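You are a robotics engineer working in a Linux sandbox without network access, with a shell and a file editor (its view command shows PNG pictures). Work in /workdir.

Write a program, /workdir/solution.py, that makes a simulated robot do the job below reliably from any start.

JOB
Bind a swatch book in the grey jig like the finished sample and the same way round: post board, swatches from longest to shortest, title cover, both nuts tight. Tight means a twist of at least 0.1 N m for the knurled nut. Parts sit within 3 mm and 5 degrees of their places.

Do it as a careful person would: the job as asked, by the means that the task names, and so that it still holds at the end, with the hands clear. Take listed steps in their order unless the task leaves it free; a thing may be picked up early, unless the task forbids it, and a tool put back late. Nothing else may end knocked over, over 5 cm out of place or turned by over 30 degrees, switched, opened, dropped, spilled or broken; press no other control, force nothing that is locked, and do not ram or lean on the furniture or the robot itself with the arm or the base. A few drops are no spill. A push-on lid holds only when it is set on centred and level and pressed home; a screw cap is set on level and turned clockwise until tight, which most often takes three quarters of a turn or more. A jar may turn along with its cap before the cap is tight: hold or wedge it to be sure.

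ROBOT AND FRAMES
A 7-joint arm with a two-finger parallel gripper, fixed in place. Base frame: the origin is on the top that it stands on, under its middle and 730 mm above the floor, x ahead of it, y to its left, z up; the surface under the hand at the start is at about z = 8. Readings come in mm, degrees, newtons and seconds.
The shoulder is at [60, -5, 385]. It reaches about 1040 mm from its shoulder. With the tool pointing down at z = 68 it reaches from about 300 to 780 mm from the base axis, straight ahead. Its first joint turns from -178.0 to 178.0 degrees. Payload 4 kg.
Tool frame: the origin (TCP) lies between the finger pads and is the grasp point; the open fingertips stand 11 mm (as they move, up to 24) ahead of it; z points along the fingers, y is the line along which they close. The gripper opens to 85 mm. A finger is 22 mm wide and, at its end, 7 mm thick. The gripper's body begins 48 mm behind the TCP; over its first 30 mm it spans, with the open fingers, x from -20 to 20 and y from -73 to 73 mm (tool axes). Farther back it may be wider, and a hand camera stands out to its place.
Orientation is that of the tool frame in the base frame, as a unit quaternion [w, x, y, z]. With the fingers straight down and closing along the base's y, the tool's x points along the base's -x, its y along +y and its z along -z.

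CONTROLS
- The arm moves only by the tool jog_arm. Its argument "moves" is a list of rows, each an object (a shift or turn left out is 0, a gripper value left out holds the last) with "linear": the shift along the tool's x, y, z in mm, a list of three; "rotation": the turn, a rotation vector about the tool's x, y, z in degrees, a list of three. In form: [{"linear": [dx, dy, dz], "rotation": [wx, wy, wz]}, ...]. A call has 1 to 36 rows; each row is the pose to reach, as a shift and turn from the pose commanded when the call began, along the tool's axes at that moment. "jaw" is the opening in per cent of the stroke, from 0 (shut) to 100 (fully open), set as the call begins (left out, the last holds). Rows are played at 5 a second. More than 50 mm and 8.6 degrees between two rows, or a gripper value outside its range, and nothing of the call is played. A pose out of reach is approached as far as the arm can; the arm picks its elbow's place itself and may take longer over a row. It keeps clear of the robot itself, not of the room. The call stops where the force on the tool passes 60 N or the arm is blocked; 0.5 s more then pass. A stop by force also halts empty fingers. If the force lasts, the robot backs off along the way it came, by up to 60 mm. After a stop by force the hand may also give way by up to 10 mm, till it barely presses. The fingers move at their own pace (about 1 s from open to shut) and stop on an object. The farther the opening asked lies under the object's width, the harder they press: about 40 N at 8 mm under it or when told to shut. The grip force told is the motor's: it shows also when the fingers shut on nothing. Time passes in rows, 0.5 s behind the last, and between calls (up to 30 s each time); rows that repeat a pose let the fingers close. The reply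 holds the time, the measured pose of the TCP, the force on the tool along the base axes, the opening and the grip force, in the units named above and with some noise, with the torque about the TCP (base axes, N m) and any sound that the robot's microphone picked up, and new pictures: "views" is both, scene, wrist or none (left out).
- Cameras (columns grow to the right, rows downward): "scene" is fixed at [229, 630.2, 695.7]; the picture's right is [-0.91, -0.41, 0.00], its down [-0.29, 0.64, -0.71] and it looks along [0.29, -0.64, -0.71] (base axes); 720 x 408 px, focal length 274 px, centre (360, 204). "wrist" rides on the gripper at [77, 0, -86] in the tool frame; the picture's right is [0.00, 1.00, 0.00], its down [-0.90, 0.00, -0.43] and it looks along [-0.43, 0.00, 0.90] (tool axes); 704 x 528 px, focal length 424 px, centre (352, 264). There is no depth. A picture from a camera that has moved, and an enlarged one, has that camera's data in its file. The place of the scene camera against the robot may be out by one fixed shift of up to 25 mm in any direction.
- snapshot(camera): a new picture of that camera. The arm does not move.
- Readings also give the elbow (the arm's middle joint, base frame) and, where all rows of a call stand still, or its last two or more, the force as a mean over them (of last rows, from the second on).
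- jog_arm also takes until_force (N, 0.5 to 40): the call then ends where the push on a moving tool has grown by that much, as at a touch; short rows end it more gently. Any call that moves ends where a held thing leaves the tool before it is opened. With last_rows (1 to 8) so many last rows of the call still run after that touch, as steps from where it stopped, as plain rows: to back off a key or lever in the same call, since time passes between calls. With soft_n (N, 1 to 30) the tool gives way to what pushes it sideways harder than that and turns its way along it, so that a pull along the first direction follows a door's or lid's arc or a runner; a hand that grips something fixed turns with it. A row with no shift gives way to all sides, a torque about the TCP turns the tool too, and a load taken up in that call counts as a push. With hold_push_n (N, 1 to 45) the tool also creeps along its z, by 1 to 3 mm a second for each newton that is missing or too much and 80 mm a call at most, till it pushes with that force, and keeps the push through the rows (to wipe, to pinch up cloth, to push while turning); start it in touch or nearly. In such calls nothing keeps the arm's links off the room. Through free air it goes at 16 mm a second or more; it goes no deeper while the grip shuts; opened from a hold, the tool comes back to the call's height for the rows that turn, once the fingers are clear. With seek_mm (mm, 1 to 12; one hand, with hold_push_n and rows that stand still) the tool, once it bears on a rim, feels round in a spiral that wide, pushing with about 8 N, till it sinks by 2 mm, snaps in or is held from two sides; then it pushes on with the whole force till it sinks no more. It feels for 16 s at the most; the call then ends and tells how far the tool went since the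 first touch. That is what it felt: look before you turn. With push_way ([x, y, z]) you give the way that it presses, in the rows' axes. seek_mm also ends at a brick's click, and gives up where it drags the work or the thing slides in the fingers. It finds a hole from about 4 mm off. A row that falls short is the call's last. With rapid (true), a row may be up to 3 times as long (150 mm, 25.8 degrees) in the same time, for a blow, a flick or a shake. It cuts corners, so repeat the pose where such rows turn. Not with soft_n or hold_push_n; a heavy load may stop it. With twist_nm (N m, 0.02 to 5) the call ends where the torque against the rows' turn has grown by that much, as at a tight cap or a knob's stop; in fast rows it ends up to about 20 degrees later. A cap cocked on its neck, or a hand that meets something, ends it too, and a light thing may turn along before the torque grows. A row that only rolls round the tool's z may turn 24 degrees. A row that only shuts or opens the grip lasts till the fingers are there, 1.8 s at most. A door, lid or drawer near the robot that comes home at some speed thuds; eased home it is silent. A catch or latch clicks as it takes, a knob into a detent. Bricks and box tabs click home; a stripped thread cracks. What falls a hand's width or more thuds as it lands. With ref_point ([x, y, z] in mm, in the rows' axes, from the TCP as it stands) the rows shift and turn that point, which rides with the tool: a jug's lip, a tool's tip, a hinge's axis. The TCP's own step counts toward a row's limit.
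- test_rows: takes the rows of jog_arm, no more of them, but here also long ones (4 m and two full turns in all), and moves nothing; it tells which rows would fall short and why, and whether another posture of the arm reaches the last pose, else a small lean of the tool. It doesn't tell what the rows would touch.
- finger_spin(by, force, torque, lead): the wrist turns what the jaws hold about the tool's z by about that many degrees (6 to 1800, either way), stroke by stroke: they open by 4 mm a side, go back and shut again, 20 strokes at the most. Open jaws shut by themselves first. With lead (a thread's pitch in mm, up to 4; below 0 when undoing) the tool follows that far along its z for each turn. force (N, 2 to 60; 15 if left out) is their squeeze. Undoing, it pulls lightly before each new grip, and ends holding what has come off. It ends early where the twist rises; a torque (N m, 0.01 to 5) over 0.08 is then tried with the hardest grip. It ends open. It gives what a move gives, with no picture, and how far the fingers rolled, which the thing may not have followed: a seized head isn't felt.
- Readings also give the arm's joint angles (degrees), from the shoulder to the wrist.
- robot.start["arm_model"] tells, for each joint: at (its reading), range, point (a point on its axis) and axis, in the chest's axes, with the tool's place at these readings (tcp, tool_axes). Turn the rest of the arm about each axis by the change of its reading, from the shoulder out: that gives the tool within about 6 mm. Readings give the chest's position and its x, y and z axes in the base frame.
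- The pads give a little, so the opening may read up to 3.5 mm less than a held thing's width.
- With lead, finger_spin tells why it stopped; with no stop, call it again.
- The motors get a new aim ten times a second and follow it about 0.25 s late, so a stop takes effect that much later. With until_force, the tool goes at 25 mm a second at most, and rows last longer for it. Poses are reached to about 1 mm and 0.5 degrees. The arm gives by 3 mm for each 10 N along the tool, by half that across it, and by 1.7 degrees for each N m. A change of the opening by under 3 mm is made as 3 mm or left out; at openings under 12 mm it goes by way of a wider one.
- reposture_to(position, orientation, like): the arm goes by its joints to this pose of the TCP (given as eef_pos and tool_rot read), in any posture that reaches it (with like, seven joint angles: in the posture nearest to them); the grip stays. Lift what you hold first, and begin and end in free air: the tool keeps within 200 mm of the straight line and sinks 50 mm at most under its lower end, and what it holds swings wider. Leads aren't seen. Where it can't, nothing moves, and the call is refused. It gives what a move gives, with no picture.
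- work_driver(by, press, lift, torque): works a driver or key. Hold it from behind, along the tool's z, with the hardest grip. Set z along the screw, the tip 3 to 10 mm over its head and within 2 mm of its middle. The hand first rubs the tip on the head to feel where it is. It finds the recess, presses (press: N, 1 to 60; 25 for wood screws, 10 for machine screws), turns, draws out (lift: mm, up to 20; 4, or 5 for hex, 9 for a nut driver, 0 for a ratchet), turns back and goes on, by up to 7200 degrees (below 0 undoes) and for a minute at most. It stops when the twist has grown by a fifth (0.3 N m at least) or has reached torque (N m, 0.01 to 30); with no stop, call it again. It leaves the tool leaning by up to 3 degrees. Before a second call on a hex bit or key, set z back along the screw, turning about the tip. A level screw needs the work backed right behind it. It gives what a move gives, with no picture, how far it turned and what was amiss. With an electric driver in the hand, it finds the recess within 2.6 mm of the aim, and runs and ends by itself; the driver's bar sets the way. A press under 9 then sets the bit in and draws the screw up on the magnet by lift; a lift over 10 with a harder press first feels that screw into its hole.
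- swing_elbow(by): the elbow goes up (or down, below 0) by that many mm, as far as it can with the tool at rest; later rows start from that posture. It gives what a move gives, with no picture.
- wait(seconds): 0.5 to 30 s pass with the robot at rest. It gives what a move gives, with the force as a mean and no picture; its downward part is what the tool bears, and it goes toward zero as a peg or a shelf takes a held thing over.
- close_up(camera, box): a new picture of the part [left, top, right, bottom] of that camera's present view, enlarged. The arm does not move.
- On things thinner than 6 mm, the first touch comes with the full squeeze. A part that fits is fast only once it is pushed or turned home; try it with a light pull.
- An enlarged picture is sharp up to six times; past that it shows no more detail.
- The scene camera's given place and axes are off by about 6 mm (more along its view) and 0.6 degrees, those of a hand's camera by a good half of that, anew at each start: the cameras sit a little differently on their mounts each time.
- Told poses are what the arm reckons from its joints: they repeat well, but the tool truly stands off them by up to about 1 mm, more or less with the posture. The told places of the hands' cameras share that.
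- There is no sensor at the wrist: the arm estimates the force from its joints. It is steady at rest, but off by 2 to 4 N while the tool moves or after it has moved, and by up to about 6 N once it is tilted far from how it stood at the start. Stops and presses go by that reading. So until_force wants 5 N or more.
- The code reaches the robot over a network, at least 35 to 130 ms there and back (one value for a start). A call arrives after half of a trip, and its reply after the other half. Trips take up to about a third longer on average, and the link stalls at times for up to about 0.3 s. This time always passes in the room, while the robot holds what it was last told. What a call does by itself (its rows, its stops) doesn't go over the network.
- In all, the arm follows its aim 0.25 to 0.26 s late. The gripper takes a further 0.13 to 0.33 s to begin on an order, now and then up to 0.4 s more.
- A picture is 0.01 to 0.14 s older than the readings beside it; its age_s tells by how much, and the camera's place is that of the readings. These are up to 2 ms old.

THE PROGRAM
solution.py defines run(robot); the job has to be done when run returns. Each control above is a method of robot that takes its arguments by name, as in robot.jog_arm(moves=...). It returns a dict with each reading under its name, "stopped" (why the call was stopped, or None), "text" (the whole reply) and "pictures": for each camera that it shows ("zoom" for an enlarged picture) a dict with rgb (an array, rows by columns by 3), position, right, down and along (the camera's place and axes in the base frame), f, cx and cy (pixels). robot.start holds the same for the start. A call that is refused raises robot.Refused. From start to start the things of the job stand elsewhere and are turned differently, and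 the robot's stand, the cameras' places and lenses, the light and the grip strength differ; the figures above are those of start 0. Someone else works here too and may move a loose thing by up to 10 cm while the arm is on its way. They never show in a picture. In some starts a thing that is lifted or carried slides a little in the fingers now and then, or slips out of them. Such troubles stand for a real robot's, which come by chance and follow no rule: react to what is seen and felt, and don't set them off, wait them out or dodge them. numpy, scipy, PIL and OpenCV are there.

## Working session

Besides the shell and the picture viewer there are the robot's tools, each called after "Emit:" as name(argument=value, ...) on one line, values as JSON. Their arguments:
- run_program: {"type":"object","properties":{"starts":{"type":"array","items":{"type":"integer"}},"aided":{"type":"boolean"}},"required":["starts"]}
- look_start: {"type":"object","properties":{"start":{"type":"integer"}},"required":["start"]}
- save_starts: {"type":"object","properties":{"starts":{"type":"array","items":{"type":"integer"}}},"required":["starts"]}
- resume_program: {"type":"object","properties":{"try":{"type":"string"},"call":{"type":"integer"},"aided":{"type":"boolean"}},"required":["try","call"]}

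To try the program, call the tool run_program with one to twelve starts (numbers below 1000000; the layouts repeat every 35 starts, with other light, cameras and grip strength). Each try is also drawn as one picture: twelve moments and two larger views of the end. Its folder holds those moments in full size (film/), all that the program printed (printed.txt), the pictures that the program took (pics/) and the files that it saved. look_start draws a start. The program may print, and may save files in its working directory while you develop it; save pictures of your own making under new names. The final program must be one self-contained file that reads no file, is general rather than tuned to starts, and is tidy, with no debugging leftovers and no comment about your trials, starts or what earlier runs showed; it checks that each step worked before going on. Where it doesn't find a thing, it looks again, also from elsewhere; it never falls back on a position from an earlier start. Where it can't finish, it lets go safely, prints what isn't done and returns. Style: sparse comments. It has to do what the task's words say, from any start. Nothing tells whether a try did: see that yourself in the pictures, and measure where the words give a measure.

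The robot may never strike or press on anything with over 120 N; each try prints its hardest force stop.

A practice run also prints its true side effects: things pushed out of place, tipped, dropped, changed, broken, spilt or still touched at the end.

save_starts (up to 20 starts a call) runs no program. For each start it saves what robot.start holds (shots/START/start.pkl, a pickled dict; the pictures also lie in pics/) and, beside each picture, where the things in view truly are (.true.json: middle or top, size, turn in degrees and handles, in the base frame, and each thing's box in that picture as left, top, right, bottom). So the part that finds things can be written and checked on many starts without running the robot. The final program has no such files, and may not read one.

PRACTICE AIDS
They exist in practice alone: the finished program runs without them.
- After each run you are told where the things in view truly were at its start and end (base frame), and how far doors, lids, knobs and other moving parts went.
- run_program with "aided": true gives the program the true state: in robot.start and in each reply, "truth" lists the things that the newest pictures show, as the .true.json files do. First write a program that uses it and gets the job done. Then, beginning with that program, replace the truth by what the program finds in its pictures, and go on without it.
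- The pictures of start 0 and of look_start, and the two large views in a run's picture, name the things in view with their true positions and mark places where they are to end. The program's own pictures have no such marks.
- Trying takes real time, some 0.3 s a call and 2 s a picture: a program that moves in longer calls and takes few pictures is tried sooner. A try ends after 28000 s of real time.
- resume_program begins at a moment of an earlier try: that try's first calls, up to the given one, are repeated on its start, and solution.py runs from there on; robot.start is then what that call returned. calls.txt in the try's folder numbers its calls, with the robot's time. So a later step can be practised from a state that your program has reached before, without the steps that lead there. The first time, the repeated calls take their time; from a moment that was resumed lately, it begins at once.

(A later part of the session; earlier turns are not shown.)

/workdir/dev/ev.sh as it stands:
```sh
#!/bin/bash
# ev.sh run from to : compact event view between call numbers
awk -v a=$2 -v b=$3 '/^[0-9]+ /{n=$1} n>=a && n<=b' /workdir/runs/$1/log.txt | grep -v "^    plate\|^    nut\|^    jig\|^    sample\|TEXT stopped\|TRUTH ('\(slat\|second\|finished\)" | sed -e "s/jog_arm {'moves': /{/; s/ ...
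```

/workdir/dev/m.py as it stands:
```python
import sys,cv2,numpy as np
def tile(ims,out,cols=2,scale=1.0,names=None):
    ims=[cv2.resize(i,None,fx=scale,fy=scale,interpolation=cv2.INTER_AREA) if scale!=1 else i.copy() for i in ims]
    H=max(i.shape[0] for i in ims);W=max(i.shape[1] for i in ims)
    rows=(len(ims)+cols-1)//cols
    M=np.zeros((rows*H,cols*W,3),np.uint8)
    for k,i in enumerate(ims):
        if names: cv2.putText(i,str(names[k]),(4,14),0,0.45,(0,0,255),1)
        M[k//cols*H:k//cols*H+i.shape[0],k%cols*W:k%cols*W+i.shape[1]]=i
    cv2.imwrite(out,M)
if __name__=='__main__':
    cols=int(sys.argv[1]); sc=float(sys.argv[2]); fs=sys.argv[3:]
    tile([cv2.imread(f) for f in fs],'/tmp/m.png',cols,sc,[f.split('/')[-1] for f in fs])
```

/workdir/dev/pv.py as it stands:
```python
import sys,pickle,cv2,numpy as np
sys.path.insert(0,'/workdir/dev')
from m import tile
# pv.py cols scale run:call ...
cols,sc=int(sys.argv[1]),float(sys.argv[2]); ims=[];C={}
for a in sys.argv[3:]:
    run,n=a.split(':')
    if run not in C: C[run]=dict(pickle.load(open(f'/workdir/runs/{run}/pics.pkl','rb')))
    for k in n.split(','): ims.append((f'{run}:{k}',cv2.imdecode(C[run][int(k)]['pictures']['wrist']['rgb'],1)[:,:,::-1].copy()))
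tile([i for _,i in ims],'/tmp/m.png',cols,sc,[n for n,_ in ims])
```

```bash
cd /workdir; bash dev/ev.sh 024_start22 225 330 "  T ('paper\|T ('knurled\|T ('post" | head -190
```

```text
225 {5, uf: 6.0} [565.5, 140.4, 57.8] F [0.2, 0, 3.8] w 54.0 19.1 stopped in row 5: force
## left 0.5248993470076329
226 {4, jaw: 77.5} [565.5, 140.4, 57.8] F [0.2, 0, 3.5] w 65.9 0.0 
227 {2} [565.5, 139.5, 73.2] F [0.8, 0.8, 1.5] w 65.9 0.1 
228 {1} [565.5, 140.3, 99.9] F [1.1, 0.9, 1.2] w 65.9 0.1 
229 {5, jaw: 100, V} [565.6, 141, 138.1] F [-0.5, 1.2, 4.5] w 85.1 0.0 
 T ('paper swatch', (164, 54, 4)) ([535, 140, 13], -180, 0, [11, 15])
 T ('paper swatch', (134, 54, 4)) ([550, 140, 26], 180, 0, [24, 29])
 T ('paper swatch', (114, 54, 4)) ([560, 141, 35], -180, 0, [33, 38])
 T ('paper swatch', (104, 54, 4)) ([565, 140, 40], 180, 0, [38, 42])
## seated red swatch [-0.07 -0.03 0.18 -0.01 -0.8 -0.18] 0.78
## grip title cover [ 0. 0. 18.99 180. 0. 0. ] 0.6
230 {10, jaw: 77.5, V} [308.6, 234.1, 152.2] F [1.6, -0.4, 1.1] w 65.9 0.1 
## hover title cover [308.23 233.35 7.64 0.09 0.02 2.27] 0.88
## grip title cover [ 0. 0. 18.99 180. 0. 0. ] 0.6
231 {7, jaw: 77.5, V} [308, 233.8, 49.7] F [-0.1, -0.8, 3.2] w 65.9 0.0 
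## close title cover [308.35 233.16 7.76 0.14 0.07 2.19] 0.88
232 {1} [308.3, 233.9, 41.1] F [1.4, 0.4, 2.9] w 65.9 0.1 
233 {6, uf: 6.0} [308.3, 233, 24.4] F [0.7, -1.1, 1.5] w 65.9 0.1 
234 {1} [308.1, 232.7, 26.9] F [1.2, 0.1, 1.1] w 65.9 0.2 
235 {5, jaw: 56.9} [308.3, 232.9, 27.1] F [1, 0.1, 1.3] w 54.0 19.7 
236 {8} [308.8, 233.1, 103.7] F [0.8, -1.2, 1] w 54.0 19.2 
237 {12, V} [540.5, 201.7, 103] F [-0.6, -0.3, 0] w 54.0 19.1 
 T ('title cover', (94, 54, 3)) ([540, 202, 85], 180, 0, [84, 87])
## held title cover [ -0.07 0. 19.56 179.92 0.13 0.04] 0.84
## posts [ 0.06 -0.31 0. 0. 0. -0.09] 0.75 [ 0.3 -0.02 0. -0. 0. 0.02] 0.89 41
238 {2, jaw: 70.4} [555.4, 171, 97.2] F [1.3, 1.1, 2.1] w 60.0 0.0 
239 {3, jaw: 56.9} [555.3, 171, 97.2] F [1.4, 1, 2.4] w 48.1 0.1 
## TROUBLE ('title cover',) the arm stopped: INJECTED the held thing left the tool
240 {2} [555.4, 171.4, 117.3] F [0.7, 0.4, -0.8] w 48.1 0.0 
241 {1} [555.4, 170.9, 134.9] F [0.1, 1, 1] w 48.1 0.1 
242 {6, jaw: 100, V} [535.3, 171.9, 230] F [-1.3, -0.4, 1.7] w 85.1 0.0 
 T ('paper swatch', (164, 54, 4)) ([535, 140, 13], 180, 0, [11, 15])
 T ('paper swatch', (104, 54, 4)) ([565, 140, 40], -180, 0, [38, 42])
 T ('title cover', (94, 54, 3)) ([548, 183, 23], -180, 54, [0, 45])
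## grip title cover [ -4.16 0. 19.59 180. -12. 0. ] 62.8
243 {5, jaw: 77.5, V} [527.1, 198.2, 155.8] F [-0.2, 0.8, 2.4] w 65.9 0.0 
## hover title cover [548.32 181.5 21.59 -54.1 0.05 0.13] 0.82
## title 1704 [ 74.49 191.31]
## grip title cover [ -4.16 0. 19.59 180. -12. 0. ] 62.2
## drag [548.32 183.93 47.04 180. 0. 81.13] [-30. 51.96 0. ]
244 {16, jaw: 0.0} [548.6, 184, 156.6] F [-0.1, -0.6, 1.3] w 0.0 20.3 
245 {2} [549.3, 184.1, 79.1] F [0, 0.5, 2.2] w 0.0 20.5 
246 {22, uf: 6.0} [548.9, 184.7, 60.6] F [-1.2, 0.2, 4.6] w 0.0 20.2 stopped in row 12: force
247 {19, 'hold_push_n': 8} [518.5, 236.2, 33.6] F [2.2, -0.1, 2.2] w 0.0 20.0 
248 {1} [518.3, 235.7, 63.6] F [0.5, 1.7, 0.8] w 0.0 20.6 
249 {3} [518.2, 235.9, 134.9] F [2.4, -0.5, 0.5] w 0.0 20.0 
250 {15, jaw: 100, V} [499, 234, 229.6] F [-1.5, -0.3, -0.5] w 85.1 0.1 
 T ('paper swatch', (154, 54, 4)) ([540, 140, 18], 180, 0, [15, 20])
 T ('paper swatch', (134, 54, 4)) ([550, 139, 26], 180, 0, [24, 29])
 T ('paper swatch', (124, 54, 4)) ([556, 140, 31], -180, 0, [29, 33])
 T ('paper swatch', (114, 54, 4)) ([560, 140, 35], -180, 0, [33, 38])
 T ('paper swatch', (104, 54, 4)) ([565, 139, 40], -180, 0, [38, 42])
 T ('title cover', (94, 54, 3)) ([548, 181, 23], -180, 55, [0, 46])
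## grip title cover [ -4.16 0. 19.59 180. -12. 0. ] 63.3
251 {6, jaw: 77.5, V} [526.5, 196.1, 155.9] F [-1.3, 1.7, 1.9] w 66.3 0.0 
## hover title cover [547.85 179.3 21.86 -55.51 0.02 0.02] 0.86
## title 1704 [ 80.88 207.39]
## grip title cover [ -4.16 0. 19.59 180. -12. 0. ] 62.7
## drag [ 548.82 187.83 46.43 -180. 15. 80.93] [-30. 51.96 0. ]
252 {17, jaw: 0.0} [548.3, 187.8, 156.3] F [0.7, 0.5, -0.8] w 0.0 19.4 
253 {2} [549.8, 187.8, 79.2] F [1, -0.5, 2.3] w 0.0 20.0 
254 {22, uf: 6.0} [549, 189.6, 57.5] F [0.5, 2.6, 3.2] w 0.0 20.0 stopped in row 13: force
255 {19, 'hold_push_n': 8} [519, 240.3, 29.2] F [0.2, 0, 1.8] w 0.0 19.4 
256 {1} [518.4, 240, 59] F [2.1, -0.7, 0.6] w 0.0 19.9 
257 {3} [519.3, 239.9, 135.1] F [-0.1, -0.6, 1.3] w 0.0 20.3 
258 {16, jaw: 100, V} [498.1, 231.7, 230] F [-1, -0.4, 1] w 84.7 0.1 
 T ('title cover', (94, 54, 3)) ([547, 179, 24], -180, 59, [0, 48])
## grip title cover [ -5.51 0. 19.59 180. -16. 0. ] 64.6
259 {6, jaw: 77.5, V} [525.9, 194.6, 155.4] F [0.1, -1, 0.8] w 65.9 0.1 
## hover title cover [547.54 177.38 22.52 -58.75 0.05 -0.06] 0.84
## title 1704 [ 69.98 184.95]
## grip title cover [ -5.51 0. 19.59 180. -16. 0. ] 64.4
## drag [547.55 183.06 42.63 180. 0. 81.07] [-15.53 57.96 0. ]
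260 {16, jaw: 0.0} [547.6, 183.3, 156.2] F [-1.3, -0.5, 0.5] w 0.0 19.9 
261 {3} [548, 182.8, 74.5] F [0.9, 1, 2.3] w 0.0 19.9 
262 {23, uf: 6.0} [548, 184.4, 58.4] F [-1.5, 3.1, 4.2] w 0.0 19.7 stopped in row 12: force
263 {19, 'hold_push_n': 8} [532.2, 240, 23.9] F [0.9, -2, 4.1] w 0.0 21.1 
264 {1} [532.3, 240.6, 52.8] F [0.7, -0.2, 2.1] w 0.0 20.3 
265 {3} [531.5, 240.4, 134.6] F [0, 1.5, 0.8] w 0.0 20.3 
266 {15, jaw: 100, V} [512.5, 235.9, 229.2] F [-1.8, 0.7, 1.2] w 85.1 0.1 
 T ('title cover', (94, 54, 3)) ([547, 176, 25], -180, 63, [0, 50])
## grip title cover [ -6.84 0. 19.5 180. -20. 0. ] 66.0
267 {6, jaw: 77.5, V} [525, 192.9, 154.5] F [-1.9, -0.1, 2.6] w 66.3 0.1 
## hover title cover [546.95 174.92 23.81 -63.29 0.12 0.07] 0.81
## title 1704 [ 69.97 177.63]
## grip title cover [ -6.84 0. 19.5 180. -20. 0. ] 65.1
## drag [ 549.12 181.16 61.75 -180. 30. 79.68] [-15.53 57.96 0. ]
268 {17, jaw: 0.0} [548.9, 180.8, 154.7] F [0.6, 2, 1.3] w 0.0 19.8 
269 {2} [549.5, 181, 92.7] F [1.2, 0.9, 2.1] w 0.0 19.9 
270 {22, uf: 6.0} [549.5, 181.4, 61] F [1.8, 1.1, 2.4] w 0.0 19.7 stopped in row 19: force
271 {19, 'hold_push_n': 8} [533.8, 238.7, 31.3] F [0, 0.3, 4.3] w 0.0 20.1 
272 {1} [533.5, 238.7, 61.7] F [0.3, -0.3, 1.5] w 0.0 19.4 
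273 {3} [533.3, 239.1, 135.5] F [1.7, 1, 2.1] w 0.0 19.6 
274 {16, jaw: 100, V} [511.8, 232.8, 230.5] F [2.4, 0.1, 1.7] w 85.1 0.1 
 T ('paper swatch', (124, 54, 4)) ([556, 140, 31], -179, 0, [29, 33])
 T ('title cover', (94, 54, 3)) ([546, 194, 11], 178, 22, [0, 23])
## grip title cover [ 0. -7.73 7. -157.26 0. 0. ] 61.2
275 {6, jaw: 77.5, V} [524.7, 201.8, 150.9] F [-0.7, 0.7, 0.9] w 66.3 0.1 
## hover title cover [546.38 193.49 9.55 -22.6 -0.27 -2.47] 0.7
## title 1704 [ 75.57 188.05]
## grip title cover [ 0. -7.68 7.08 -157.4 0. 0. ] 59.4
## drag [547.16 211.25 29.09 180. 0. 23.94] [-95.26 55. 0. ]
276 {8, jaw: 0.0} [547.1, 211.5, 151.3] F [-0.7, 0.6, 0.6] w 0.0 20.5 
277 {3} [547.3, 211.3, 49] F [-0.2, 0.9, 3.2] w 0.0 20.5 
278 {16, uf: 6.0} [548.1, 211.1, 32.9] F [0.4, 0.3, 5.9] w 0.0 20.1 stopped in row 12: force
279 {35, 'hold_push_n': 8} [454.4, 265.5, 23.7] F [3.6, -2.2, 7.6] w 0.0 19.9 
280 {1} [451.9, 266.2, 50.7] F [-1.3, 1.8, 1.3] w 0.0 20.4 
281 {3} [452.2, 265.9, 135.9] F [-0.6, 1.4, 0.2] w 0.0 20.3 
282 {7, jaw: 100, V} [431.5, 248.3, 229.8] F [1.4, 1.3, 1.4] w 85.1 0.0 
 T ('title cover', (94, 54, 3)) ([544, 193, 11], 179, 22, [0, 23])
## grip title cover [ 0. -7.55 7.32 -157.82 0. 0. ] 59.7
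283 {7, jaw: 77.5, V} [522.9, 199.2, 150.5] F [-0.1, -0.3, 2.3] w 66.3 0.1 
## hover title cover [544.37 191.88 9.91 -21.3 -0.27 -0.96] 0.65
## title 1704 [ 87.87 204.7 ]
## grip title cover [ 0. -3.69 13.66 -169.35 0. 0. ] 62.1
## drag [544.27 187.38 38.56 180. 0. -8.35] [-95.26 55. 0. ]
284 {6, jaw: 0.0} [544.8, 187.6, 151.4] F [0.1, 0.1, 1.4] w 0.0 19.2 
285 {3} [544.7, 187.2, 58.5] F [-0.5, -1.1, 2.2] w 0.0 19.3 
286 {16, uf: 6.0} [545.1, 187.6, 34.1] F [-1.6, 1.3, 3.2] w 0.0 19.4 stopped in row 15: force
287 {35, 'hold_push_n': 8} [451.8, 242.1, 23.9] F [3.6, -3.4, 7.9] w 0.0 19.6 
288 {1} [449.3, 242.2, 50.2] F [1.2, 1, 0.3] w 0.0 19.3 
289 {3} [449.6, 242.3, 135.9] F [-0.8, 2, 0.7] w 0.0 19.5 
290 {6, jaw: 100, V} [428.4, 247.1, 230.4] F [-2.2, -0.7, 2.1] w 85.1 0.0 
 T ('title cover', (94, 54, 3)) ([525, 204, 6], 180, 9, [0, 12])
## TROUBLE ('title cover',) the title cover cannot be reached
291 {2} [423.4, 247.5, 249.9] F [-1.2, -1.9, 0] w 85.1 0.2 
## grip title cover [ 0. -3.28 14.29 -170.56 0. 0. ] 56.9
292 {7, jaw: 77.5, V} [504.5, 206.1, 147.2] F [0.1, -1.1, 1.8] w 66.3 0.0 
## hover title cover [525.59 203.13 3.57 -9.01 0.08 -0.15] 0.69
## title 1704 [ 86.71 204.9 ]
## grip title cover [ -2.78 0. 19.49 180. -8. 0. ] 68.3
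## drag [525.6 203.6 30.22 180. 0. 24.14] [-28.28 28.28 0. ]
293 {8, jaw: 0.0} [526.4, 203.9, 147.5] F [-1, -0.6, 3.2] w 0.0 19.1 
294 {3} [526.9, 203.5, 49.8] F [-0.5, 0.9, 1.4] w 0.0 19.4 
295 {16, uf: 6.0} [526.5, 203.4, 32.2] F [0.2, 0.5, 1.9] w 0.0 19.3 stopped in row 12: force
296 {13, 'hold_push_n': 8} [498.4, 231.9, 27.9] F [1.3, -0.5, 5.9] w 0.0 19.6 
297 {1} [498, 232.1, 55.8] F [-0.6, 1.3, 0.8] w 0.0 19.2 
298 {3} [498, 231.8, 135.4] F [-1.2, 1, -0.2] w 0.0 19.5 
299 {8, jaw: 100, V} [477.4, 230.7, 230.2] F [0.5, 0.6, 0.1] w 85.1 0.0 
 T ('title cover', (94, 54, 3)) ([525, 204, 6], -180, 9, [0, 11])
## grip title cover [ 0. 0. 18.99 180. 0. 0. ] 55.1
300 {6, jaw: 77.5, V} [503.2, 203, 147.1] F [-0.5, 0.2, 0.7] w 66.3 0.1 
## hover title cover [525.19 203.5 4.11 -9.3 -0.17 -0.06] 0.65
## title 1704 [ 86.19 205.34]
## grip title cover [ 34. -3.23 14.36 -170.7 0. 0. ] 62.2
## drag [525.18 203.98 30.75 180. 0. 24.2 ] [-28.28 28.28 0. ]
301 {8, jaw: 0.0} [525.3, 203.6, 147.4] F [-0.5, -0.7, 1.5] w 0.0 18.0 
302 {3} [525, 203.8, 50.8] F [1.7, 0.2, 1.7] w 0.0 18.5 
303 {17, uf: 6.0} [525.2, 203.6, 32.2] F [-0.4, 0.4, 4] w 0.0 18.5 stopped in row 13: force
304 {13, 'hold_push_n': 8} [498.4, 231.4, 28.1] F [1.8, -0.6, 6.9] w 0.0 18.3 
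305 {1} [495.9, 231.3, 56.3] F [1, -0.6, 1.5] w 0.0 18.1 
306 {3} [496.8, 231.9, 134.8] F [0.9, 0, 2] w 0.0 18.4 
307 {8, jaw: 100, V} [478.1, 233.4, 229.9] F [-0.6, 0.6, 1.7] w 85.1 0.0 
 T ('title cover', (94, 54, 3)) ([524, 204, 6], -180, 9, [0, 11])
## grip title cover [ 0. -2.9 14.86 -171.66 0. 0. ] 56.8
308 {6, jaw: 77.5, V} [501.9, 205.7, 146.5] F [-0.1, 1.8, 2.1] w 66.3 0.0 
## hover title cover [525. 203.83 4.15 -9.36 -0.11 0.09] 0.67
## title 1704 [ 86.43 201.64]
## grip title cover [ 0. 0. 18.99 180. 0. 0. ] 59.9
## drag [524.99 204.32 30.79 180. 0. 24.24] [-28.28 28.28 0. ]
309 {8, jaw: 0.0} [524.7, 203.6, 146.5] F [0.3, 1.2, 1.1] w 0.0 19.9 
310 {3} [524.1, 204.1, 50.4] F [1.1, 0.4, 1.9] w 0.0 20.4 
311 {16, uf: 6.0} [524.6, 204.3, 32] F [0.5, -0.9, 3.6] w 0.0 20.2 stopped in row 12: force
312 {13, 'hold_push_n': 8} [496.7, 231.7, 27.8] F [3.9, -2.7, 6.1] w 0.0 20.4 
313 {1} [495.8, 232.4, 55.3] F [-0.5, 1.8, 1.4] w 0.0 20.1 
314 {3} [496, 232.2, 135.8] F [0.7, -0.1, 0.2] w 0.0 20.0 
315 {8, jaw: 100, V} [476.5, 231.9, 230.6] F [0.2, -1.8, -0.3] w 84.7 0.0 
 T ('title cover', (94, 54, 3)) ([524, 205, 6], -180, 9, [0, 11])
## grip title cover [ 0. -3.86 13.4 -168.86 0. 0. ] 59.6
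316 {6, jaw: 77.5, V} [502.6, 207.5, 147.5] F [0.7, 0, 0.5] w 65.9 0.0 
## hover title cover [524.41 204.2 4.52 -10.78 -0.5 0.13] 0.62
## title 1704 [ 85.42 205.38]
## grip title cover [ 0. -1.88 16.37 -174.61 0. 0. ] 59.6
## drag [524.39 192.97 33.4 180. 0. 23.09] [-28.28 28.28 0. ]
317 {8, jaw: 0.0} [524.7, 192.5, 147.3] F [0, 1, 0.6] w 0.0 20.2 
318 {3} [523.8, 192.6, 54] F [0.6, -1.2, 3.2] w 0.0 20.5 
319 {16, uf: 6.0} [524.8, 192.8, 33.8] F [0, 0, 4.3] w 0.0 20.0 stopped in row 13: force
320 {13, 'hold_push_n': 8} [497.9, 220.9, 26.8] F [1.2, -1.7, 5.9] w 0.0 15.0 
321 {1} [495.9, 220.5, 53.2] F [0.1, -0.5, 1.4] w 0.0 20.0 
322 {3} [496.3, 221.5, 135.2] F [-0.5, -0.2, 1.8] w 0.0 19.4 
323 {7, jaw: 100, V} [476.6, 234.2, 230.5] F [-0.7, -0.8, 1.5] w 85.1 0.0 
 T ('title cover', (94, 54, 3)) ([510, 220, 2], 179, 0, [0, 3])
## grip title cover [-20. 0. 18.99 180. 0. 0. ] 12.6
324 {6, jaw: 77.5, V} [489.6, 220.5, 143.3] F [-0.7, 0.5, 1.1] w 65.9 0.0 
## hover title cover [509.98 219.67 -0.4 0.08 -0.03 -0.55] 0.79
## title 1704 [ 79.83 200.88]
## grip title cover [ -8.78 0. 19.49 180. -8. 0. ] 12.5
325 {7, jaw: 77.5, V} [498.4, 220.2, 41.9] F [0.5, -0.1, 1.4] w 65.9 0.1 
## close title cover [509.97 219.81 -0.45 0. 0.11 -0.53] 0.81
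```

```bash
cd /workdir; for r in runs/02[0-4]_*; do echo -n "$(basename $r):"; grep "'jaw': 0.0" $r/log.txt | tail -1 | sed -e 's/.* w \([0-9.]*\) \([0-9.]*\) q.*/\2/' | tr '\n' ' '; echo -n "s$(grep -c "finger_spin" $r/log.txt)  "; done; echo; bash dev/ev.sh 024_start22 326 400 "  T ('paper\|T ('knurled\|T ('post" | head -150
```

```text
020_start52:24.7 s6  020_start53:21.7 s6  020_start54:36.8 s6  020_start55:37.3 s6  020_start56:41.6 s6  020_start57:40.1 s6  020_start58:30.6 s6  020_start59:29.0 s6  020_start60:39.5 s6  020_start61:31.2 s6  020_start62:29.5 s6  020_start63:21.6 s6  021_start33:s0  021_start41:s0  021_start45:s0  021_start49:s0  021_start56:33.8 s0  021_start57:29.8 s0  022_start0:s3  022_start1:s0  022_start10:28.6 s6  022_start11:40.3 s6  022_start2:33.8 s0  022_start3:43.1 s6  022_start4:31.2 s6  022_start5:35.6 s6  022_start6:41.4 s6  022_start7:25.4 s6  022_start8:26.6 s6  022_start9:32.8 s6  023_start1:41.8 s6  023_start10:28.3 s6  023_start12:42.5 s6  023_start13:36.3 s6  023_start14:19.8 s7  023_start15:39.4 s6  023_start16:41.9 s6  023_start17:39.7 s6  023_start18:39.9 s6  023_start19:28.1 s6  023_start2:42.3 s6  023_start20:23.7 s6  024_start16:42.0 s6  024_start21:20.8 s26  024_start22:25.0 s6  024_start23:33.5 s6  024_start24:29.9 s6  024_start25:20.6 s6  024_start26:s0  024_start27:42.8 s6  024_start29:30.8 s6  024_start34:27.8 s6  024_start51:24.7 s6  024_start55:s0  
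326 {1} [499.7, 220.1, 33] F [-1, 1, 1.1] w 65.9 0.1 
327 {6, uf: 6.0} [500.9, 220.8, 20.2] F [-0.6, -0.1, 3.7] w 66.3 0.2 stopped in row 6: force
328 {1} [501, 220.5, 21.3] F [-1.4, -0.1, 1.8] w 66.3 0.0 
329 {5, jaw: 56.9} [501.7, 220.5, 22.7] F [-1.4, 0, 6.7] w 54.0 18.7 
330 {8} [501.4, 220.6, 105.2] F [-0.1, 0.9, 1.4] w 54.0 18.7 
331 {6, V} [533.1, 203.8, 107.4] F [-0.2, 0.2, 1.3] w 54.0 18.8 
 T ('title cover', (94, 54, 3)) ([541, 204, 86], -180, 0, [85, 88])
## held title cover [ -8.77 0.04 22.95 179.81 -8.22 -0.28] 0.81
## posts [ 0.19 -1.08 0. 0. 0. 0.01] 0.82 [ 0.23 -0.62 0. -0. 0. -0.02] 0.9 38
332 {4} [562.3, 141.4, 94.6] F [-0.9, -0.1, 2.4] w 54.0 18.9 
333 {4, V} [562.3, 140.6, 82.6] F [0.9, -0.3, 1.9] w 54.0 18.9 
 T ('title cover', (94, 54, 3)) ([571, 141, 62], -180, 0, [60, 63])
## held title cover [ -8.75 0.01 22.8 179.81 -8.14 -0.26] 0.7
334 {2} [562.1, 139.5, 79.5] F [-0.8, -0.2, 1.9] w 54.0 18.7 
335 {7, uf: 6.0} [562.7, 139.6, 71] F [0, 0, 1.3] w 54.0 19.3 
336 {4, V} [562.7, 139.7, 71.1] F [-0.3, 0, 1] w 54.0 18.3 
 T ('title cover', (94, 54, 3)) ([571, 140, 50], -180, 0, [48, 51])
## held title cover [ -8.7 0.01 22.78 179.82 -8.08 -0.3 ] 0.69
## holes at [40.3 40.26] [ 0.6 -0.13 40.29 0.05 -0.03 0.16]
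337 {3, uf: 6.0} [562.7, 139.6, 64.8] F [-0.3, 0.2, 3] w 54.0 19.0 
## left -0.4691730432522476
338 {4, jaw: 77.5} [562.7, 139.6, 64.8] F [0.1, 0.3, 1.8] w 65.5 0.0 
339 {2} [562.8, 139.6, 79.7] F [0.6, -0.1, 0.8] w 65.5 0.2 
340 {1} [561.3, 139.5, 99.9] F [0.2, -1.1, 2.3] w 65.5 0.0 
341 {5, jaw: 100, V} [571, 140.7, 142.7] F [1.8, 0.2, 2.4] w 85.1 0.0 
 T ('title cover', (94, 54, 3)) ([571, 140, 44], -180, 0, [42, 45])
## seated title cover [ 1.18 -0.72 2.38 -0.58 -2.5 0.07] 0.75
342 {7, jaw: 0.0} [571.5, 127.9, 142.3] F [0, 0.7, -0.7] w 0.0 19.8 
343 {2} [570.6, 128, 85.4] F [0.4, 0.7, 1.5] w 0.0 20.5 
344 {10, uf: 12.0} [571.4, 128.1, 68.9] F [-0.3, 0.8, 7.3] w 0.0 15.7 
## pressed -0.28333088307354615
345 {2} [570.4, 127.9, 110.3] F [-0.3, 0.9, 1.2] w 0.0 20.3 
346 {5, jaw: 100, V} [570.9, 141, 142.7] F [-1.1, -0.7, 4.2] w 85.1 0.8 
## seated title cover [ 1.17 -0.62 2.47 -0.44 -2.46 0.1 ] 0.76
347 {7, jaw: 0.0} [571.1, 128, 142.5] F [0, 1, 0.9] w 0.0 20.7 
348 {2} [570.8, 128.5, 85] F [-0.6, 0.3, 0.6] w 0.0 20.5 
349 {10, uf: 12.0} [571.6, 128.3, 68.7] F [-0.2, 0.5, 5.6] w 0.0 15.3 
## pressed -0.483330883073549
350 {2} [570.8, 127.2, 110.1] F [0, 1.8, 1] w 0.0 20.3 
351 {5, jaw: 100, V} [571.3, 141.6, 142.4] F [-0.6, 0.8, 1.1] w 85.1 0.3 
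## seated title cover [ 1.24 -0.71 2.16 -0.66 -2.53 0.11] 0.76
352 {7, jaw: 0.0} [570.8, 127.9, 142.6] F [1.5, 0.8, 0.8] w 0.0 20.4 
353 {2} [570.9, 128.4, 86.1] F [0.5, 1, 1.4] w 0.0 19.9 
354 {10, uf: 12.0} [571.6, 128.2, 69.1] F [0.1, 0.2, 4.9] w 0.0 15.5 
## pressed -0.08333088307355752
355 {2} [570.2, 127.8, 110.1] F [0.1, 0.8, 1.7] w 0.0 19.7 
## TROUBLE ('title cover',) the title cover does not lie in its place
356 {3} [570.7, 128, 130] F [-1.1, 1.3, 0.7] w 0.0 20.1 
357 {1} [571.4, 127.6, 134.8] F [-0.3, 1.4, 0.3] w 0.0 19.8 
358 {5, jaw: 100, V} [571.6, 140.7, 142.4] F [-0.1, 0.3, 2.4] w 85.1 0.1 
## seated title cover [ 1.5 -0.56 2.18 -0.36 -2.57 0.04] 0.73
359 {7, jaw: 0.0} [571.9, 127.5, 142.5] F [0.4, 0.1, 1.8] w 0.0 20.2 
360 {2} [571.1, 127.6, 85.4] F [0.2, 0.5, 3.5] w 0.0 20.0 
361 {10, uf: 12.0} [571.8, 127.5, 68.9] F [-0.2, -0.4, 6.4] w 0.0 15.5 
## pressed -0.28333088307354615
362 {2} [570.9, 127.1, 109.8] F [0.5, 0.9, 2.6] w 0.0 20.1 
363 {5, jaw: 100, V} [571.1, 140.3, 142.3] F [0.5, -0.2, 1.1] w 85.1 0.2 
## seated title cover [ 1.56 -0.51 2.12 -0.49 -2.6 0.09] 0.74
364 {7, jaw: 0.0} [571.4, 127.2, 142.2] F [-0.2, 0.6, 0.6] w 0.0 16.6 
365 {2} [571.6, 127.9, 85.9] F [0.6, 0.8, 1.3] w 0.0 16.6 
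366 {10, uf: 12.0} [571.8, 127.5, 69] F [-0.8, -0.8, 5.4] w 0.0 15.0 
## pressed -0.18333088307355183
367 {2} [571, 127.2, 109.5] F [-0.2, -0.3, -0.2] w 0.0 16.0 
368 {5, jaw: 100, V} [571.2, 140.4, 142.6] F [-0.6, 1.5, 1.4] w 85.1 0.0 
## seated title cover [ 1.14 -0.43 2.33 -0.41 -2.59 0.07] 0.71
369 {7, jaw: 0.0} [571.6, 127.1, 142.4] F [0.5, 2.8, 1.6] w 0.0 19.9 
370 {2} [571.8, 127.7, 85.4] F [-0.8, -1.7, 3.1] w 0.0 19.8 
371 {10, uf: 12.0} [571.9, 127.3, 68.9] F [-1.9, -1, 6.7] w 0.0 14.8 
## pressed -0.28333088307354615
372 {2} [570.8, 127.6, 109.7] F [1.2, -0.5, 1.4] w 0.0 20.0 
## TROUBLE ('title cover',) the title cover does not lie in its place
373 {2} [571.6, 127.4, 130.5] F [-0.8, 0.7, 1.5] w 0.0 19.6 
374 {1} [571.3, 127.4, 135.4] F [-0.6, 1.2, 2.7] w 0.0 19.7 
375 {5, jaw: 100, V} [571.6, 140.2, 143.1] F [0.7, 0.7, 0.8] w 85.1 0.0 
## seated title cover [ 1.22 -0.65 2.3 -0.65 -2.59 0.14] 0.74
376 {7, jaw: 0.0} [571.9, 127.1, 142.6] F [1, -0.3, 1.3] w 0.0 19.1 
377 {2} [571, 126.9, 85.8] F [0.3, 1.6, 1.8] w 0.0 19.4 
378 {10, uf: 12.0} [571.7, 126.8, 69] F [-0.1, 1.6, 8.4] w 0.0 15.2 
## pressed -0.18333088307355183
379 {2} [571.2, 126.6, 110.3] F [1.9, 1.2, 1.7] w 0.0 19.4 
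380 {5, jaw: 100, V} [571.1, 140, 143.2] F [-1.5, 0.2, 1.7] w 84.7 0.1 
 T ('paper swatch', (104, 54, 4)) ([566, 139, 40], -180, 0, [38, 42])
## seated title cover [ 1.2 -0.64 2.2 -0.38 -2.75 0.11] 0.77
381 {7, jaw: 0.0} [571.4, 127.2, 142.2] F [-0.5, 0.6, 3.5] w 0.0 20.4 
382 {2} [571.4, 127.1, 86.7] F [0.3, 0.5, 2.1] w 0.0 20.3 
383 {10, uf: 12.0} [571.7, 127.2, 69] F [0.3, 1.5, 6.4] w 0.0 15.1 
## pressed -0.18333088307355183
384 {2} [570.7, 126.9, 110.2] F [-0.6, 1.1, 1.9] w 0.0 20.2 
385 {5, jaw: 100, V} [571.2, 140.5, 143.4] F [1.7, -0.1, 2.9] w 85.1 0.1 
 T ('paper swatch', (104, 54, 4)) ([565, 139, 40], -180, 0, [38, 42])
## seated title cover [ 1.17 -0.73 2.34 -0.45 -2.37 0.11] 0.74
386 {7, jaw: 0.0} [571.4, 126.5, 142.5] F [1.4, 0.3, 2.1] w 0.0 20.5 
387 {2} [571.1, 126.6, 85.6] F [1.7, -0.1, 1.9] w 0.0 20.1 
388 {10, uf: 12.0} [571.8, 127.1, 69] F [0.3, 1.4, 4.9] w 0.0 14.8 
## pressed -0.18333088307355183
389 {2} [570.4, 126.6, 110.4] F [0.2, -0.7, -0.5] w 0.0 19.9 
## TROUBLE ('title cover',) the title cover does not lie in its place
390 {3} [571.7, 127.1, 130.2] F [-1.8, 0.1, -0.1] w 0.0 19.9 
391 {1} [571.1, 127, 134.8] F [-1.5, -2, 0.6] w 0.0 20.3 
392 {5, jaw: 100, V} [571.1, 140.8, 142.5] F [-0.1, 0.4, 1.2] w 84.7 0.0 
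## seated title cover [ 1.04 -0.55 2.21 -0.63 -2.4 0.07] 0.75
393 {7, jaw: 0.0} [571.3, 127.3, 142.5] F [-0.6, 1.7, 1.4] w 0.0 19.8 
394 {2} [571.4, 127.6, 84.7] F [-0.6, -0.9, 2.6] w 0.0 19.5 
395 {10, uf: 12.0} [571.7, 127.8, 68.9] F [-0.8, 1.1, 6.2] w 0.0 15.9 
## pressed -0.28333088307354615
396 {2} [571.4, 127.2, 109.9] F [1.3, 0.1, 1.4] w 0.0 20.4 
397 {5, jaw: 100, V} [571.6, 140.6, 142.6] F [-0.1, -0.1, 2] w 85.1 0.0 
 T ('paper swatch', (104, 54, 4)) ([566, 139, 40], -180, 0, [38, 42])
## seated title cover [ 0.5 -0.14 -1.39 0. 0.3 0.07] 0.65
## nut take [610.62 77.93 26.31 180. 0. 68.45] 0.6
398 {13, jaw: 77.5, V} [611.7, 78.3, 136.3] F [0.8, 0.1, 2.7] w 66.3 0.1 
## hover nut [610.76 77.9 5.37 -0. -0. 0. ] 0.9
## nut take [610.76 77.9 26.25 180. 0. 68.44] 0.6
399 {3, jaw: 42.3} [611.8, 78.6, 86.2] F [0, 0.3, 2.6] w 36.5 0.0 
400 {4, V} [611.3, 78.3, 53.5] F [0.4, -0.7, 1.8] w 36.5 0.0 
## close nut [611.1 78.06 5.57 -0.01 -0. 0. ] 0.92
```

```bash
cd /workdir; bash dev/ev.sh 024_start24 80 140 "T ('knurled\|T ('post\|T ('title" | grep -v "paper swatch', (1[0-24-6]" | head -150; grep -n "slat" runs/024_start24/log.txt | cut -c1-200 | head -20
```

```text
80 {5, jaw: 100, V} [494.4, 140.1, 119.6] F [-0.3, -0.2, -1.2] w 85.3 0.0 
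## seated green swatch [-0.01 -0.27 -0.05 0. -0.18 -0.2 ] 0.81
## grip yellow swatch [-20. 0. 18.99 180. 0. 0. ] 0.3
81 {1} [495.1, 140, 135.4] F [-0.3, -0.2, -2.8] w 85.3 0.1 
82 {9, jaw: 77.5, V} [673.9, 10.3, 151.5] F [-0.9, 1, -0.4] w 66.2 0.0 
## hover yellow swatch [694.9 9.11 8.19 0.42 -0.08 -6.61] 0.94
## grip yellow swatch [-20. 0. 18.99 180. 0. 0. ] 0.3
83 {6, jaw: 77.5, V} [674.4, 11.1, 50.1] F [1.1, 1.2, -0.7] w 66.2 0.0 
## close yellow swatch [694.68 8.85 8.18 0.32 -0.2 -6.63] 0.85
84 {1} [675, 10.9, 41.4] F [-0.8, -2.2, -0.2] w 66.2 0.2 
85 {6, uf: 6.0} [674.5, 11, 24] F [0.7, -1, 0.2] w 66.2 0.0 
86 {1} [674.6, 11.2, 27.5] F [0, 2, -1.4] w 66.2 0.0 
87 {5, jaw: 56.9} [674.6, 11.7, 27.4] F [-0.2, -1, -1.4] w 54.0 17.5 
88 {8} [674.5, 11.7, 103.4] F [2.1, -0.2, -1.2] w 54.0 17.5 
89 {2, jaw: 70.4} [668.4, 70.7, 102.6] F [1.3, -1.8, -0.5] w 60.5 0.0 
90 {3, jaw: 56.9} [668.5, 71, 102.9] F [1.3, -2.4, -0.5] w 48.2 0.0 
## TROUBLE ('yellow swatch',) the arm stopped: INJECTED the held thing left the tool
91 {2} [669, 70.9, 123.6] F [0.4, -1.2, -1.8] w 48.2 0.1 
92 {1} [668.4, 70.9, 135] F [1.2, -1.1, -1.5] w 48.2 0.0 
93 {6, jaw: 100, V} [648.3, 71.4, 230.2] F [0.5, -2.1, -2.2] w 85.3 0.0 
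 T ('paper swatch', (134, 54, 4)) ([674, 37, 10], 175, 0, [8, 13])
## grip yellow swatch [-20. 0. 18.99 180. 0. 0. ] 14.2
94 {6, jaw: 77.5, V} [672.9, 36.4, 152.5] F [-0.9, -0.2, 0] w 66.2 0.1 
## hover yellow swatch [693.2 34.31 8.64 -0.02 -0.33 -5.45] 0.94
## grip yellow swatch [-14. 0. 18.99 180. 0. 0. ] 14.5
95 {7, jaw: 77.5, V} [679.1, 35.8, 51] F [1, -1.5, 0.1] w 66.2 0.1 
## close yellow swatch [692.99 34.27 7.98 0.12 -0.3 -5.45] 0.81
96 {1} [680, 35.9, 41.2] F [0.3, 0.2, -0.4] w 66.2 0.0 
97 {6, uf: 6.0} [679.2, 35.4, 29.5] F [-0.5, -1, 2] w 66.2 0.3 stopped in row 6: force
98 {1} [678.2, 36.2, 30.5] F [0.9, -0.5, 1] w 66.2 0.0 
99 {5, jaw: 56.9} [679.6, 36, 33.3] F [-0.3, 0.5, 2.4] w 49.0 0.8 
## TROUBLE ('yellow swatch',) the fingers missed the yellow swatch
100 {2} [678.2, 35.1, 50.1] F [2.7, -1.1, -0.4] w 48.2 0.0 
101 {3} [678.3, 35.8, 135.2] F [0.2, -0.3, -0.8] w 48.2 0.0 
## grip yellow swatch [-26. 0. 18.99 180. 0. 0. ] 56.4
102 {5, jaw: 77.5, V} [651.4, 38.8, 151.4] F [0.3, -0.5, -1] w 66.2 0.0 
 T ('paper swatch', (134, 54, 4)) ([675, 39, 10], 174, 0, [8, 13])
## hover yellow swatch [694.2 36.2 8.28 0.12 -0.12 -6.21] 0.96
## grip yellow swatch [ 14. 0. 18.99 180. 0. 0. ] 19.0
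103 {7, jaw: 77.5, V} [708.5, 34.6, 50.4] F [0.2, 0.2, -1.2] w 66.2 0.0 
## close yellow swatch [694.33 36.08 8.39 -0.08 -0.15 -6.19] 0.95
104 {1} [708.9, 34.7, 41] F [0, -1.5, 0.2] w 66.2 0.1 
105 {6, uf: 6.0} [708.6, 34.9, 29.4] F [1.5, -0.3, 1.1] w 66.2 1.0 stopped in row 6: force
106 {1} [707.9, 34.5, 29.5] F [1, -1.3, 0.8] w 66.2 0.5 
107 {5, jaw: 56.9} [709.2, 34, 33.6] F [-0.8, 0.8, 5] w 49.0 1.2 
## TROUBLE ('yellow swatch',) the fingers missed the yellow swatch
108 {3} [708.2, 34.1, 50] F [-0.8, -0.3, -1] w 48.2 0.1 
109 {3} [707.7, 34.7, 134.9] F [0.6, -0.8, 0.1] w 48.2 0.0 
## grip yellow swatch [ 14. 0. 18.99 180. 0. 0. ] 33.8
110 {4, jaw: 77.5, V} [708.1, 35.4, 152.3] F [-0.1, -0.5, -0.9] w 66.2 0.0 
 T ('paper swatch', (134, 54, 4)) ([675, 38, 10], 174, 0, [8, 13])
## hover yellow swatch [693.93 35.63 8.61 0.53 -0.55 -5.75] 0.88
## grip yellow swatch [-26. 0. 18.99 180. 0. 0. ] 14.2
## drag [673.98 37.6 36.6 180. 0. 4. ] [-51.96 -30. 0. ]
111 {6, jaw: 0.0} [673.9, 38.5, 152.4] F [0.1, -2.1, -1.3] w 0.0 22.9 
112 {3} [673.6, 38.2, 56.5] F [0.1, -0.1, 0.2] w 0.0 24.0 
113 {17, uf: 6.0} [673.9, 38.2, 36] F [0.8, 0.2, 0.7] w 0.0 20.3 stopped in row 15: force
114 {19, 'hold_push_n': 8} [626, 8.9, 36] F [4.4, 1.8, 6.1] w 0.0 20.3 
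115 {1} [621.2, 8.1, 59.4] F [-1.2, 0.2, 1.3] w 0.0 23.8 
116 {3} [621.2, 7.7, 135.5] F [-1, 0.3, -3.4] w 0.0 23.6 
117 {6, jaw: 100, V} [622.5, 6.1, 230.5] F [-1.3, -0.5, 0.7] w 85.3 0.0 
 T ('paper swatch', (134, 54, 4)) ([628, 9, 10], 173, 0, [8, 13])
## grip yellow swatch [-20. 0. 18.99 180. 0. 0. ] 0.3
118 {6, jaw: 77.5, V} [627.1, 8.7, 153.1] F [1, -1.4, 1.3] w 65.9 0.1 
## hover yellow swatch [647.85 6.22 8.78 -0.11 -0.18 -6.84] 0.95
## grip yellow swatch [-20. 0. 18.99 180. 0. 0. ] 0.3
119 {7, jaw: 77.5, V} [627.8, 8.5, 50.7] F [1, 1.3, 0] w 65.9 0.1 
## close yellow swatch [647.37 6.27 8.33 -0.07 -0.18 -6.86] 0.86
120 {1} [628.5, 8.4, 41.7] F [0.6, -0.4, 0.3] w 65.9 0.0 
121 {6, uf: 6.0} [627.1, 8.7, 29.7] F [-0.7, 0.1, 0.4] w 65.9 0.1 stopped in row 6: force
122 {1} [627.2, 8.8, 29.8] F [-0.1, 0.5, -0.5] w 65.9 0.0 
123 {5, jaw: 56.9} [628.7, 9.2, 33.4] F [-0.9, -0.6, 3.2] w 49.0 2.1 
## TROUBLE ('yellow swatch',) the fingers missed the yellow swatch
124 {3} [626.4, 8.5, 49.7] F [1, -0.4, -1.9] w 47.9 0.1 
125 {3} [627.1, 9, 136.2] F [0.1, -1.3, -0.8] w 47.9 0.1 
## grip yellow swatch [ -9.84 0. 19.59 180. 12. 0. ] 1.8
126 {5, jaw: 77.5, V} [664.1, 4.6, 150.6] F [0.2, -1.5, -0.2] w 65.9 0.0 
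 T ('paper swatch', (134, 54, 4)) ([629, 11, 10], 173, 0, [8, 13])
## hover yellow swatch [648.5 7.71 8.93 -0.25 -0.09 -6.9 ] 0.9
## grip yellow swatch [ -9.84 0. 19.59 180. 12. 0. ] 1.8
127 {6, jaw: 77.5, V} [644.2, 8.8, 51.3] F [1, 0.7, -0.1] w 65.9 0.0 
## close yellow swatch [648.41 7.64 8.08 -0.2 -0.06 -6.9 ] 0.94
128 {1} [642.4, 8.5, 41.7] F [0.3, 0, 0.7] w 65.9 0.1 
129 {6, uf: 6.0} [639.3, 9.1, 31.7] F [1.6, 0.3, -0.4] w 66.2 0.1 stopped in row 6: force
## TROUBLE ('yellow swatch',) something is in the way beside the yellow swatch
130 {3} [643.8, 8.1, 51.1] F [1.1, -0.6, -2.3] w 65.9 0.0 
131 {3} [643.4, 8, 135.1] F [0.4, -0.4, -1.1] w 65.9 0.2 
## grip yellow swatch [-31.51 0. 19.59 180. -16. 0. ] 2.2
132 {8, jaw: 77.5, V} [582.9, 15.6, 147.3] F [-1, -1.6, -0.2] w 65.9 0.0 
## hover yellow swatch [648.06 7.59 8.7 -0.14 0.02 -6.93] 0.95
## grip yellow swatch [-31.51 0. 19.59 180. -16. 0. ] 2.2
## drag [628.21 10.01 36.89 180. 0. 1.54] [-10.35 -38.64 0. ]
133 {7, jaw: 0.0} [628.4, 10, 147.7] F [-1.7, 0.6, 0.1] w 0.0 23.5 
134 {3} [628.3, 9.9, 57.2] F [-1.3, -1.6, -0.4] w 0.0 24.1 
135 {17, uf: 6.0} [628.4, 9.8, 36.2] F [1.7, -0.1, 1.9] w 0.0 24.7 stopped in row 14: force
136 {13, 'hold_push_n': 8} [620.9, -25.5, 36.3] F [1.6, 4.7, 7] w 0.0 19.9 
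137 {1} [618, -28.9, 60.6] F [-0.6, -0.5, -2] w 0.0 24.2 
138 {3} [617.2, -28.8, 135.4] F [-0.3, -2.8, 0.5] w 0.0 23.8 
139 {6, jaw: 100, V} [616.8, -31.5, 230.5] F [0.5, -1.9, -1] w 85.3 0.2 
 T ('paper swatch', (134, 54, 4)) ([621, -26, 10], 172, 0, [8, 13])
## grip yellow swatch [-20. 0. 18.99 180. 0. 0. ] 0.2
140 {6, jaw: 77.5, V} [619.2, -25.7, 153.2] F [-0.9, -1.1, 0.7] w 65.9 0.0 
## hover yellow swatch [639.89 -28.71 8.67 0.2 -0.1 -7.57] 0.95
## grip yellow swatch [-20. 0. 18.99 180. 0. 0. ] 0.2
34:      TRUTH ('slat rest', (68.0, 330.0, 8.0)) ([690.0, 137.0, 4.0], 173.0, 0, [0.0, 8.0])
35:      TRUTH ('slat rest', (132.0, 76.0, 8.0)) ([480.0, 320.0, 4.0], -180.0, 0, [0.0, 8.0])
37:      TRUTH ('slat rest', (68.0, 330.0, 8.0)) ([242.0, 161.0, 4.0], 179.0, 0, [0.0, 8.0])
39:      TRUTH ('slat rest', (68.0, 330.0, 8.0)) ([690.0, 137.0, 4.0], 173.0, 0, [0.0, 8.0])
41:      TRUTH ('slat rest', (68.0, 330.0, 8.0)) ([242.0, 161.0, 4.0], 179.0, 0, [0.0, 8.0])
154:      TRUTH ('slat rest', (68.0, 330.0, 8.0)) ([690.0, 137.0, 4.0], 173.0, 0, [0.0, 8.0])
159:      TRUTH ('slat rest', (68.0, 330.0, 8.0)) ([242.0, 161.0, 4.0], 179.0, 0, [0.0, 8.0])
160:      TRUTH ('slat rest', (68.0, 330.0, 8.0)) ([690.0, 137.0, 4.0], 173.0, 0, [0.0, 8.0])
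173:      TRUTH ('slat rest', (132.0, 76.0, 8.0)) ([480.0, 320.0, 4.0], 180.0, 0, [0.0, 8.0])
174:      TRUTH ('slat rest', (68.0, 330.0, 8.0)) ([242.0, 161.0, 4.0], 179.0, 0, [0.0, 8.0])
182:      TRUTH ('slat rest', (68.0, 330.0, 8.0)) ([690.0, 137.0, 4.0], 173.0, 0, [0.0, 8.0])
183:      TRUTH ('slat rest', (68.0, 330.0, 8.0)) ([242.0, 161.0, 4.0], 179.0, 0, [0.0, 8.0])
197:      TRUTH ('slat rest', (68.0, 330.0, 8.0)) ([690.0, 137.0, 4.0], 173.0, 0, [0.0, 8.0])
198:      TRUTH ('slat rest', (68.0, 330.0, 8.0)) ([242.0, 161.0, 4.0], 179.0, 0, [0.0, 8.0])
204:      TRUTH ('slat rest', (68.0, 330.0, 8.0)) ([690.0, 137.0, 4.0], 173.0, 0, [0.0, 8.0])
209:      TRUTH ('slat rest', (68.0, 330.0, 8.0)) ([242.0, 161.0, 4.0], 179.0, 0, [0.0, 8.0])
210:      TRUTH ('slat rest', (68.0, 330.0, 8.0)) ([690.0, 137.0, 4.0], 173.0, 0, [0.0, 8.0])
220:      TRUTH ('slat rest', (68.0, 330.0, 8.0)) ([242.0, 161.0, 4.0], 179.0, 0, [0.0, 8.0])
221:      TRUTH ('slat rest', (68.0, 330.0, 8.0)) ([690.0, 137.0, 4.0], 173.0, 0, [0.0, 8.0])
231:      TRUTH ('slat rest', (68.0, 330.0, 8.0)) ([242.0, 161.0, 4.0], 179.0, 0, [0.0, 8.0])
```

```bash
cd /workdir; python3 dev/pv.py 2 1.0 024_start24:94,95,118,119
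```

```text
(no output)
```

View /tmp/m.png

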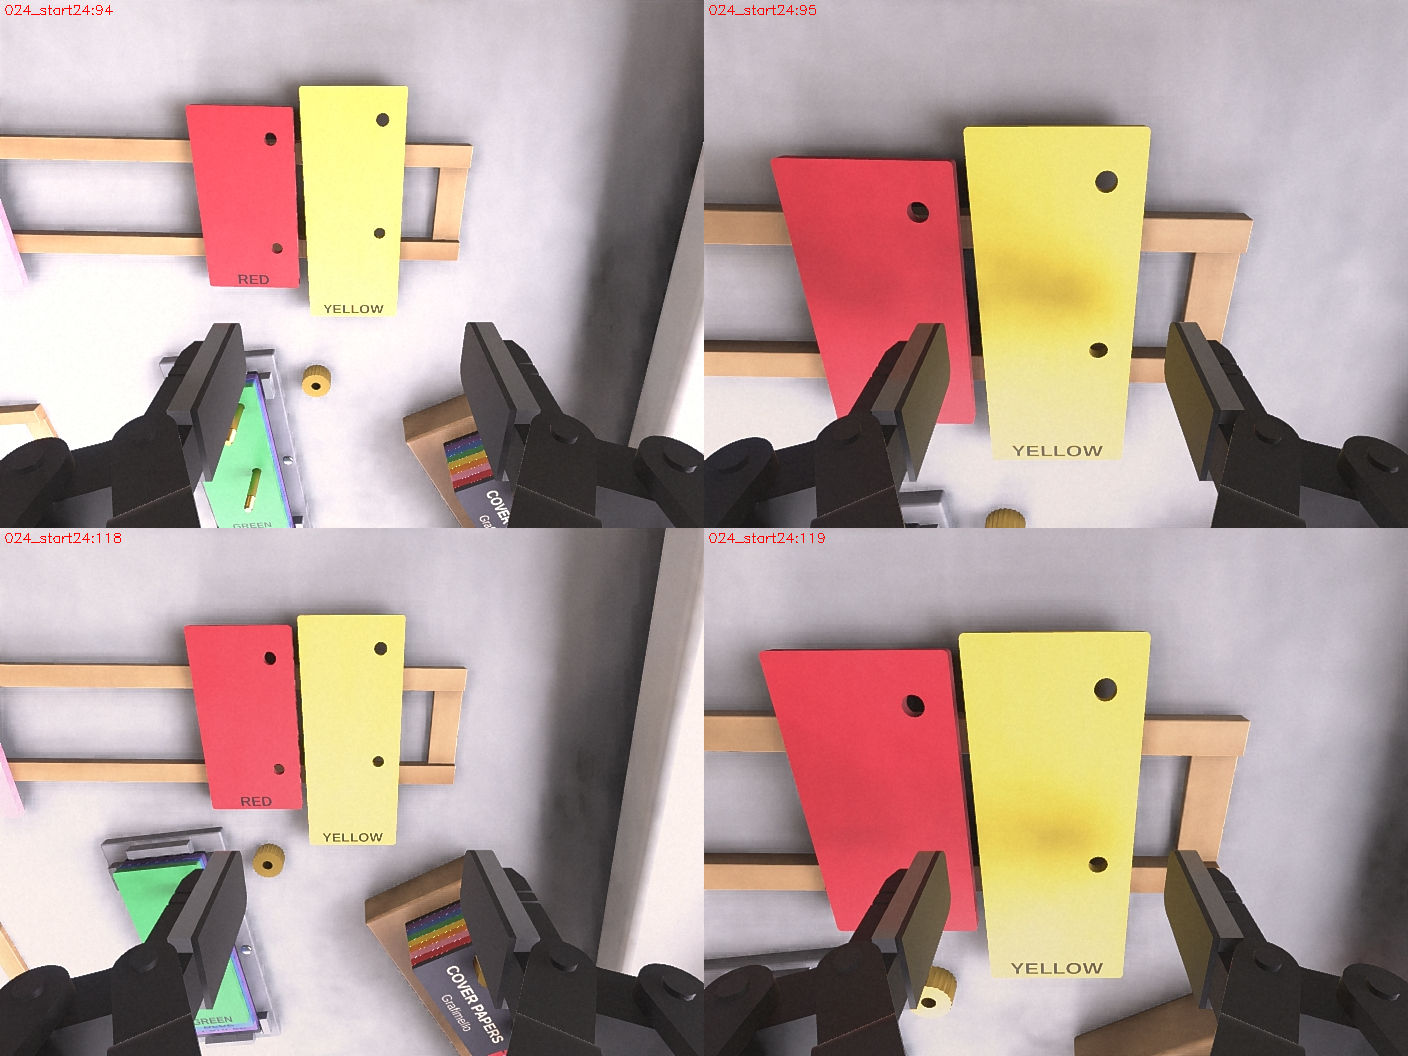

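```bash
cd /workdir; awk '/^[0-9]+ /{n=$1} /slat rest.*330.*\(\[[67][0-9][0-9]/{print n, $0}' runs/024_start24/log.txt | cut -c1-130 | uniq -f1 | head -30; for r in runs/02[1-4]_*; do n=$(grep -c "^## drag" $r/log.txt); [ $n -gt 0 ] && echo -n "$(basename $r):$n "; done
```

```text
5       TRUTH ('slat rest', (68.0, 330.0, 8.0)) ([690.0, 137.0, 4.0], 173.0, 0, [0.0, 8.0])
117       TRUTH ('slat rest', (68.0, 330.0, 8.0)) ([649.0, 111.0, 4.0], 172.0, 0, [0.0, 8.0])
139       TRUTH ('slat rest', (68.0, 330.0, 8.0)) ([646.0, 104.0, 4.0], 172.0, 0, [0.0, 8.0])
021_start56:1 021_start57:1 022_start10:6 022_start11:2 022_start2:8 022_start3:1 022_start6:1 022_start7:2 023_start13:6 023_start14:1 023_start15:1 023_start17:2 023_start19:1 024_start22:10 024_start24:2 
```

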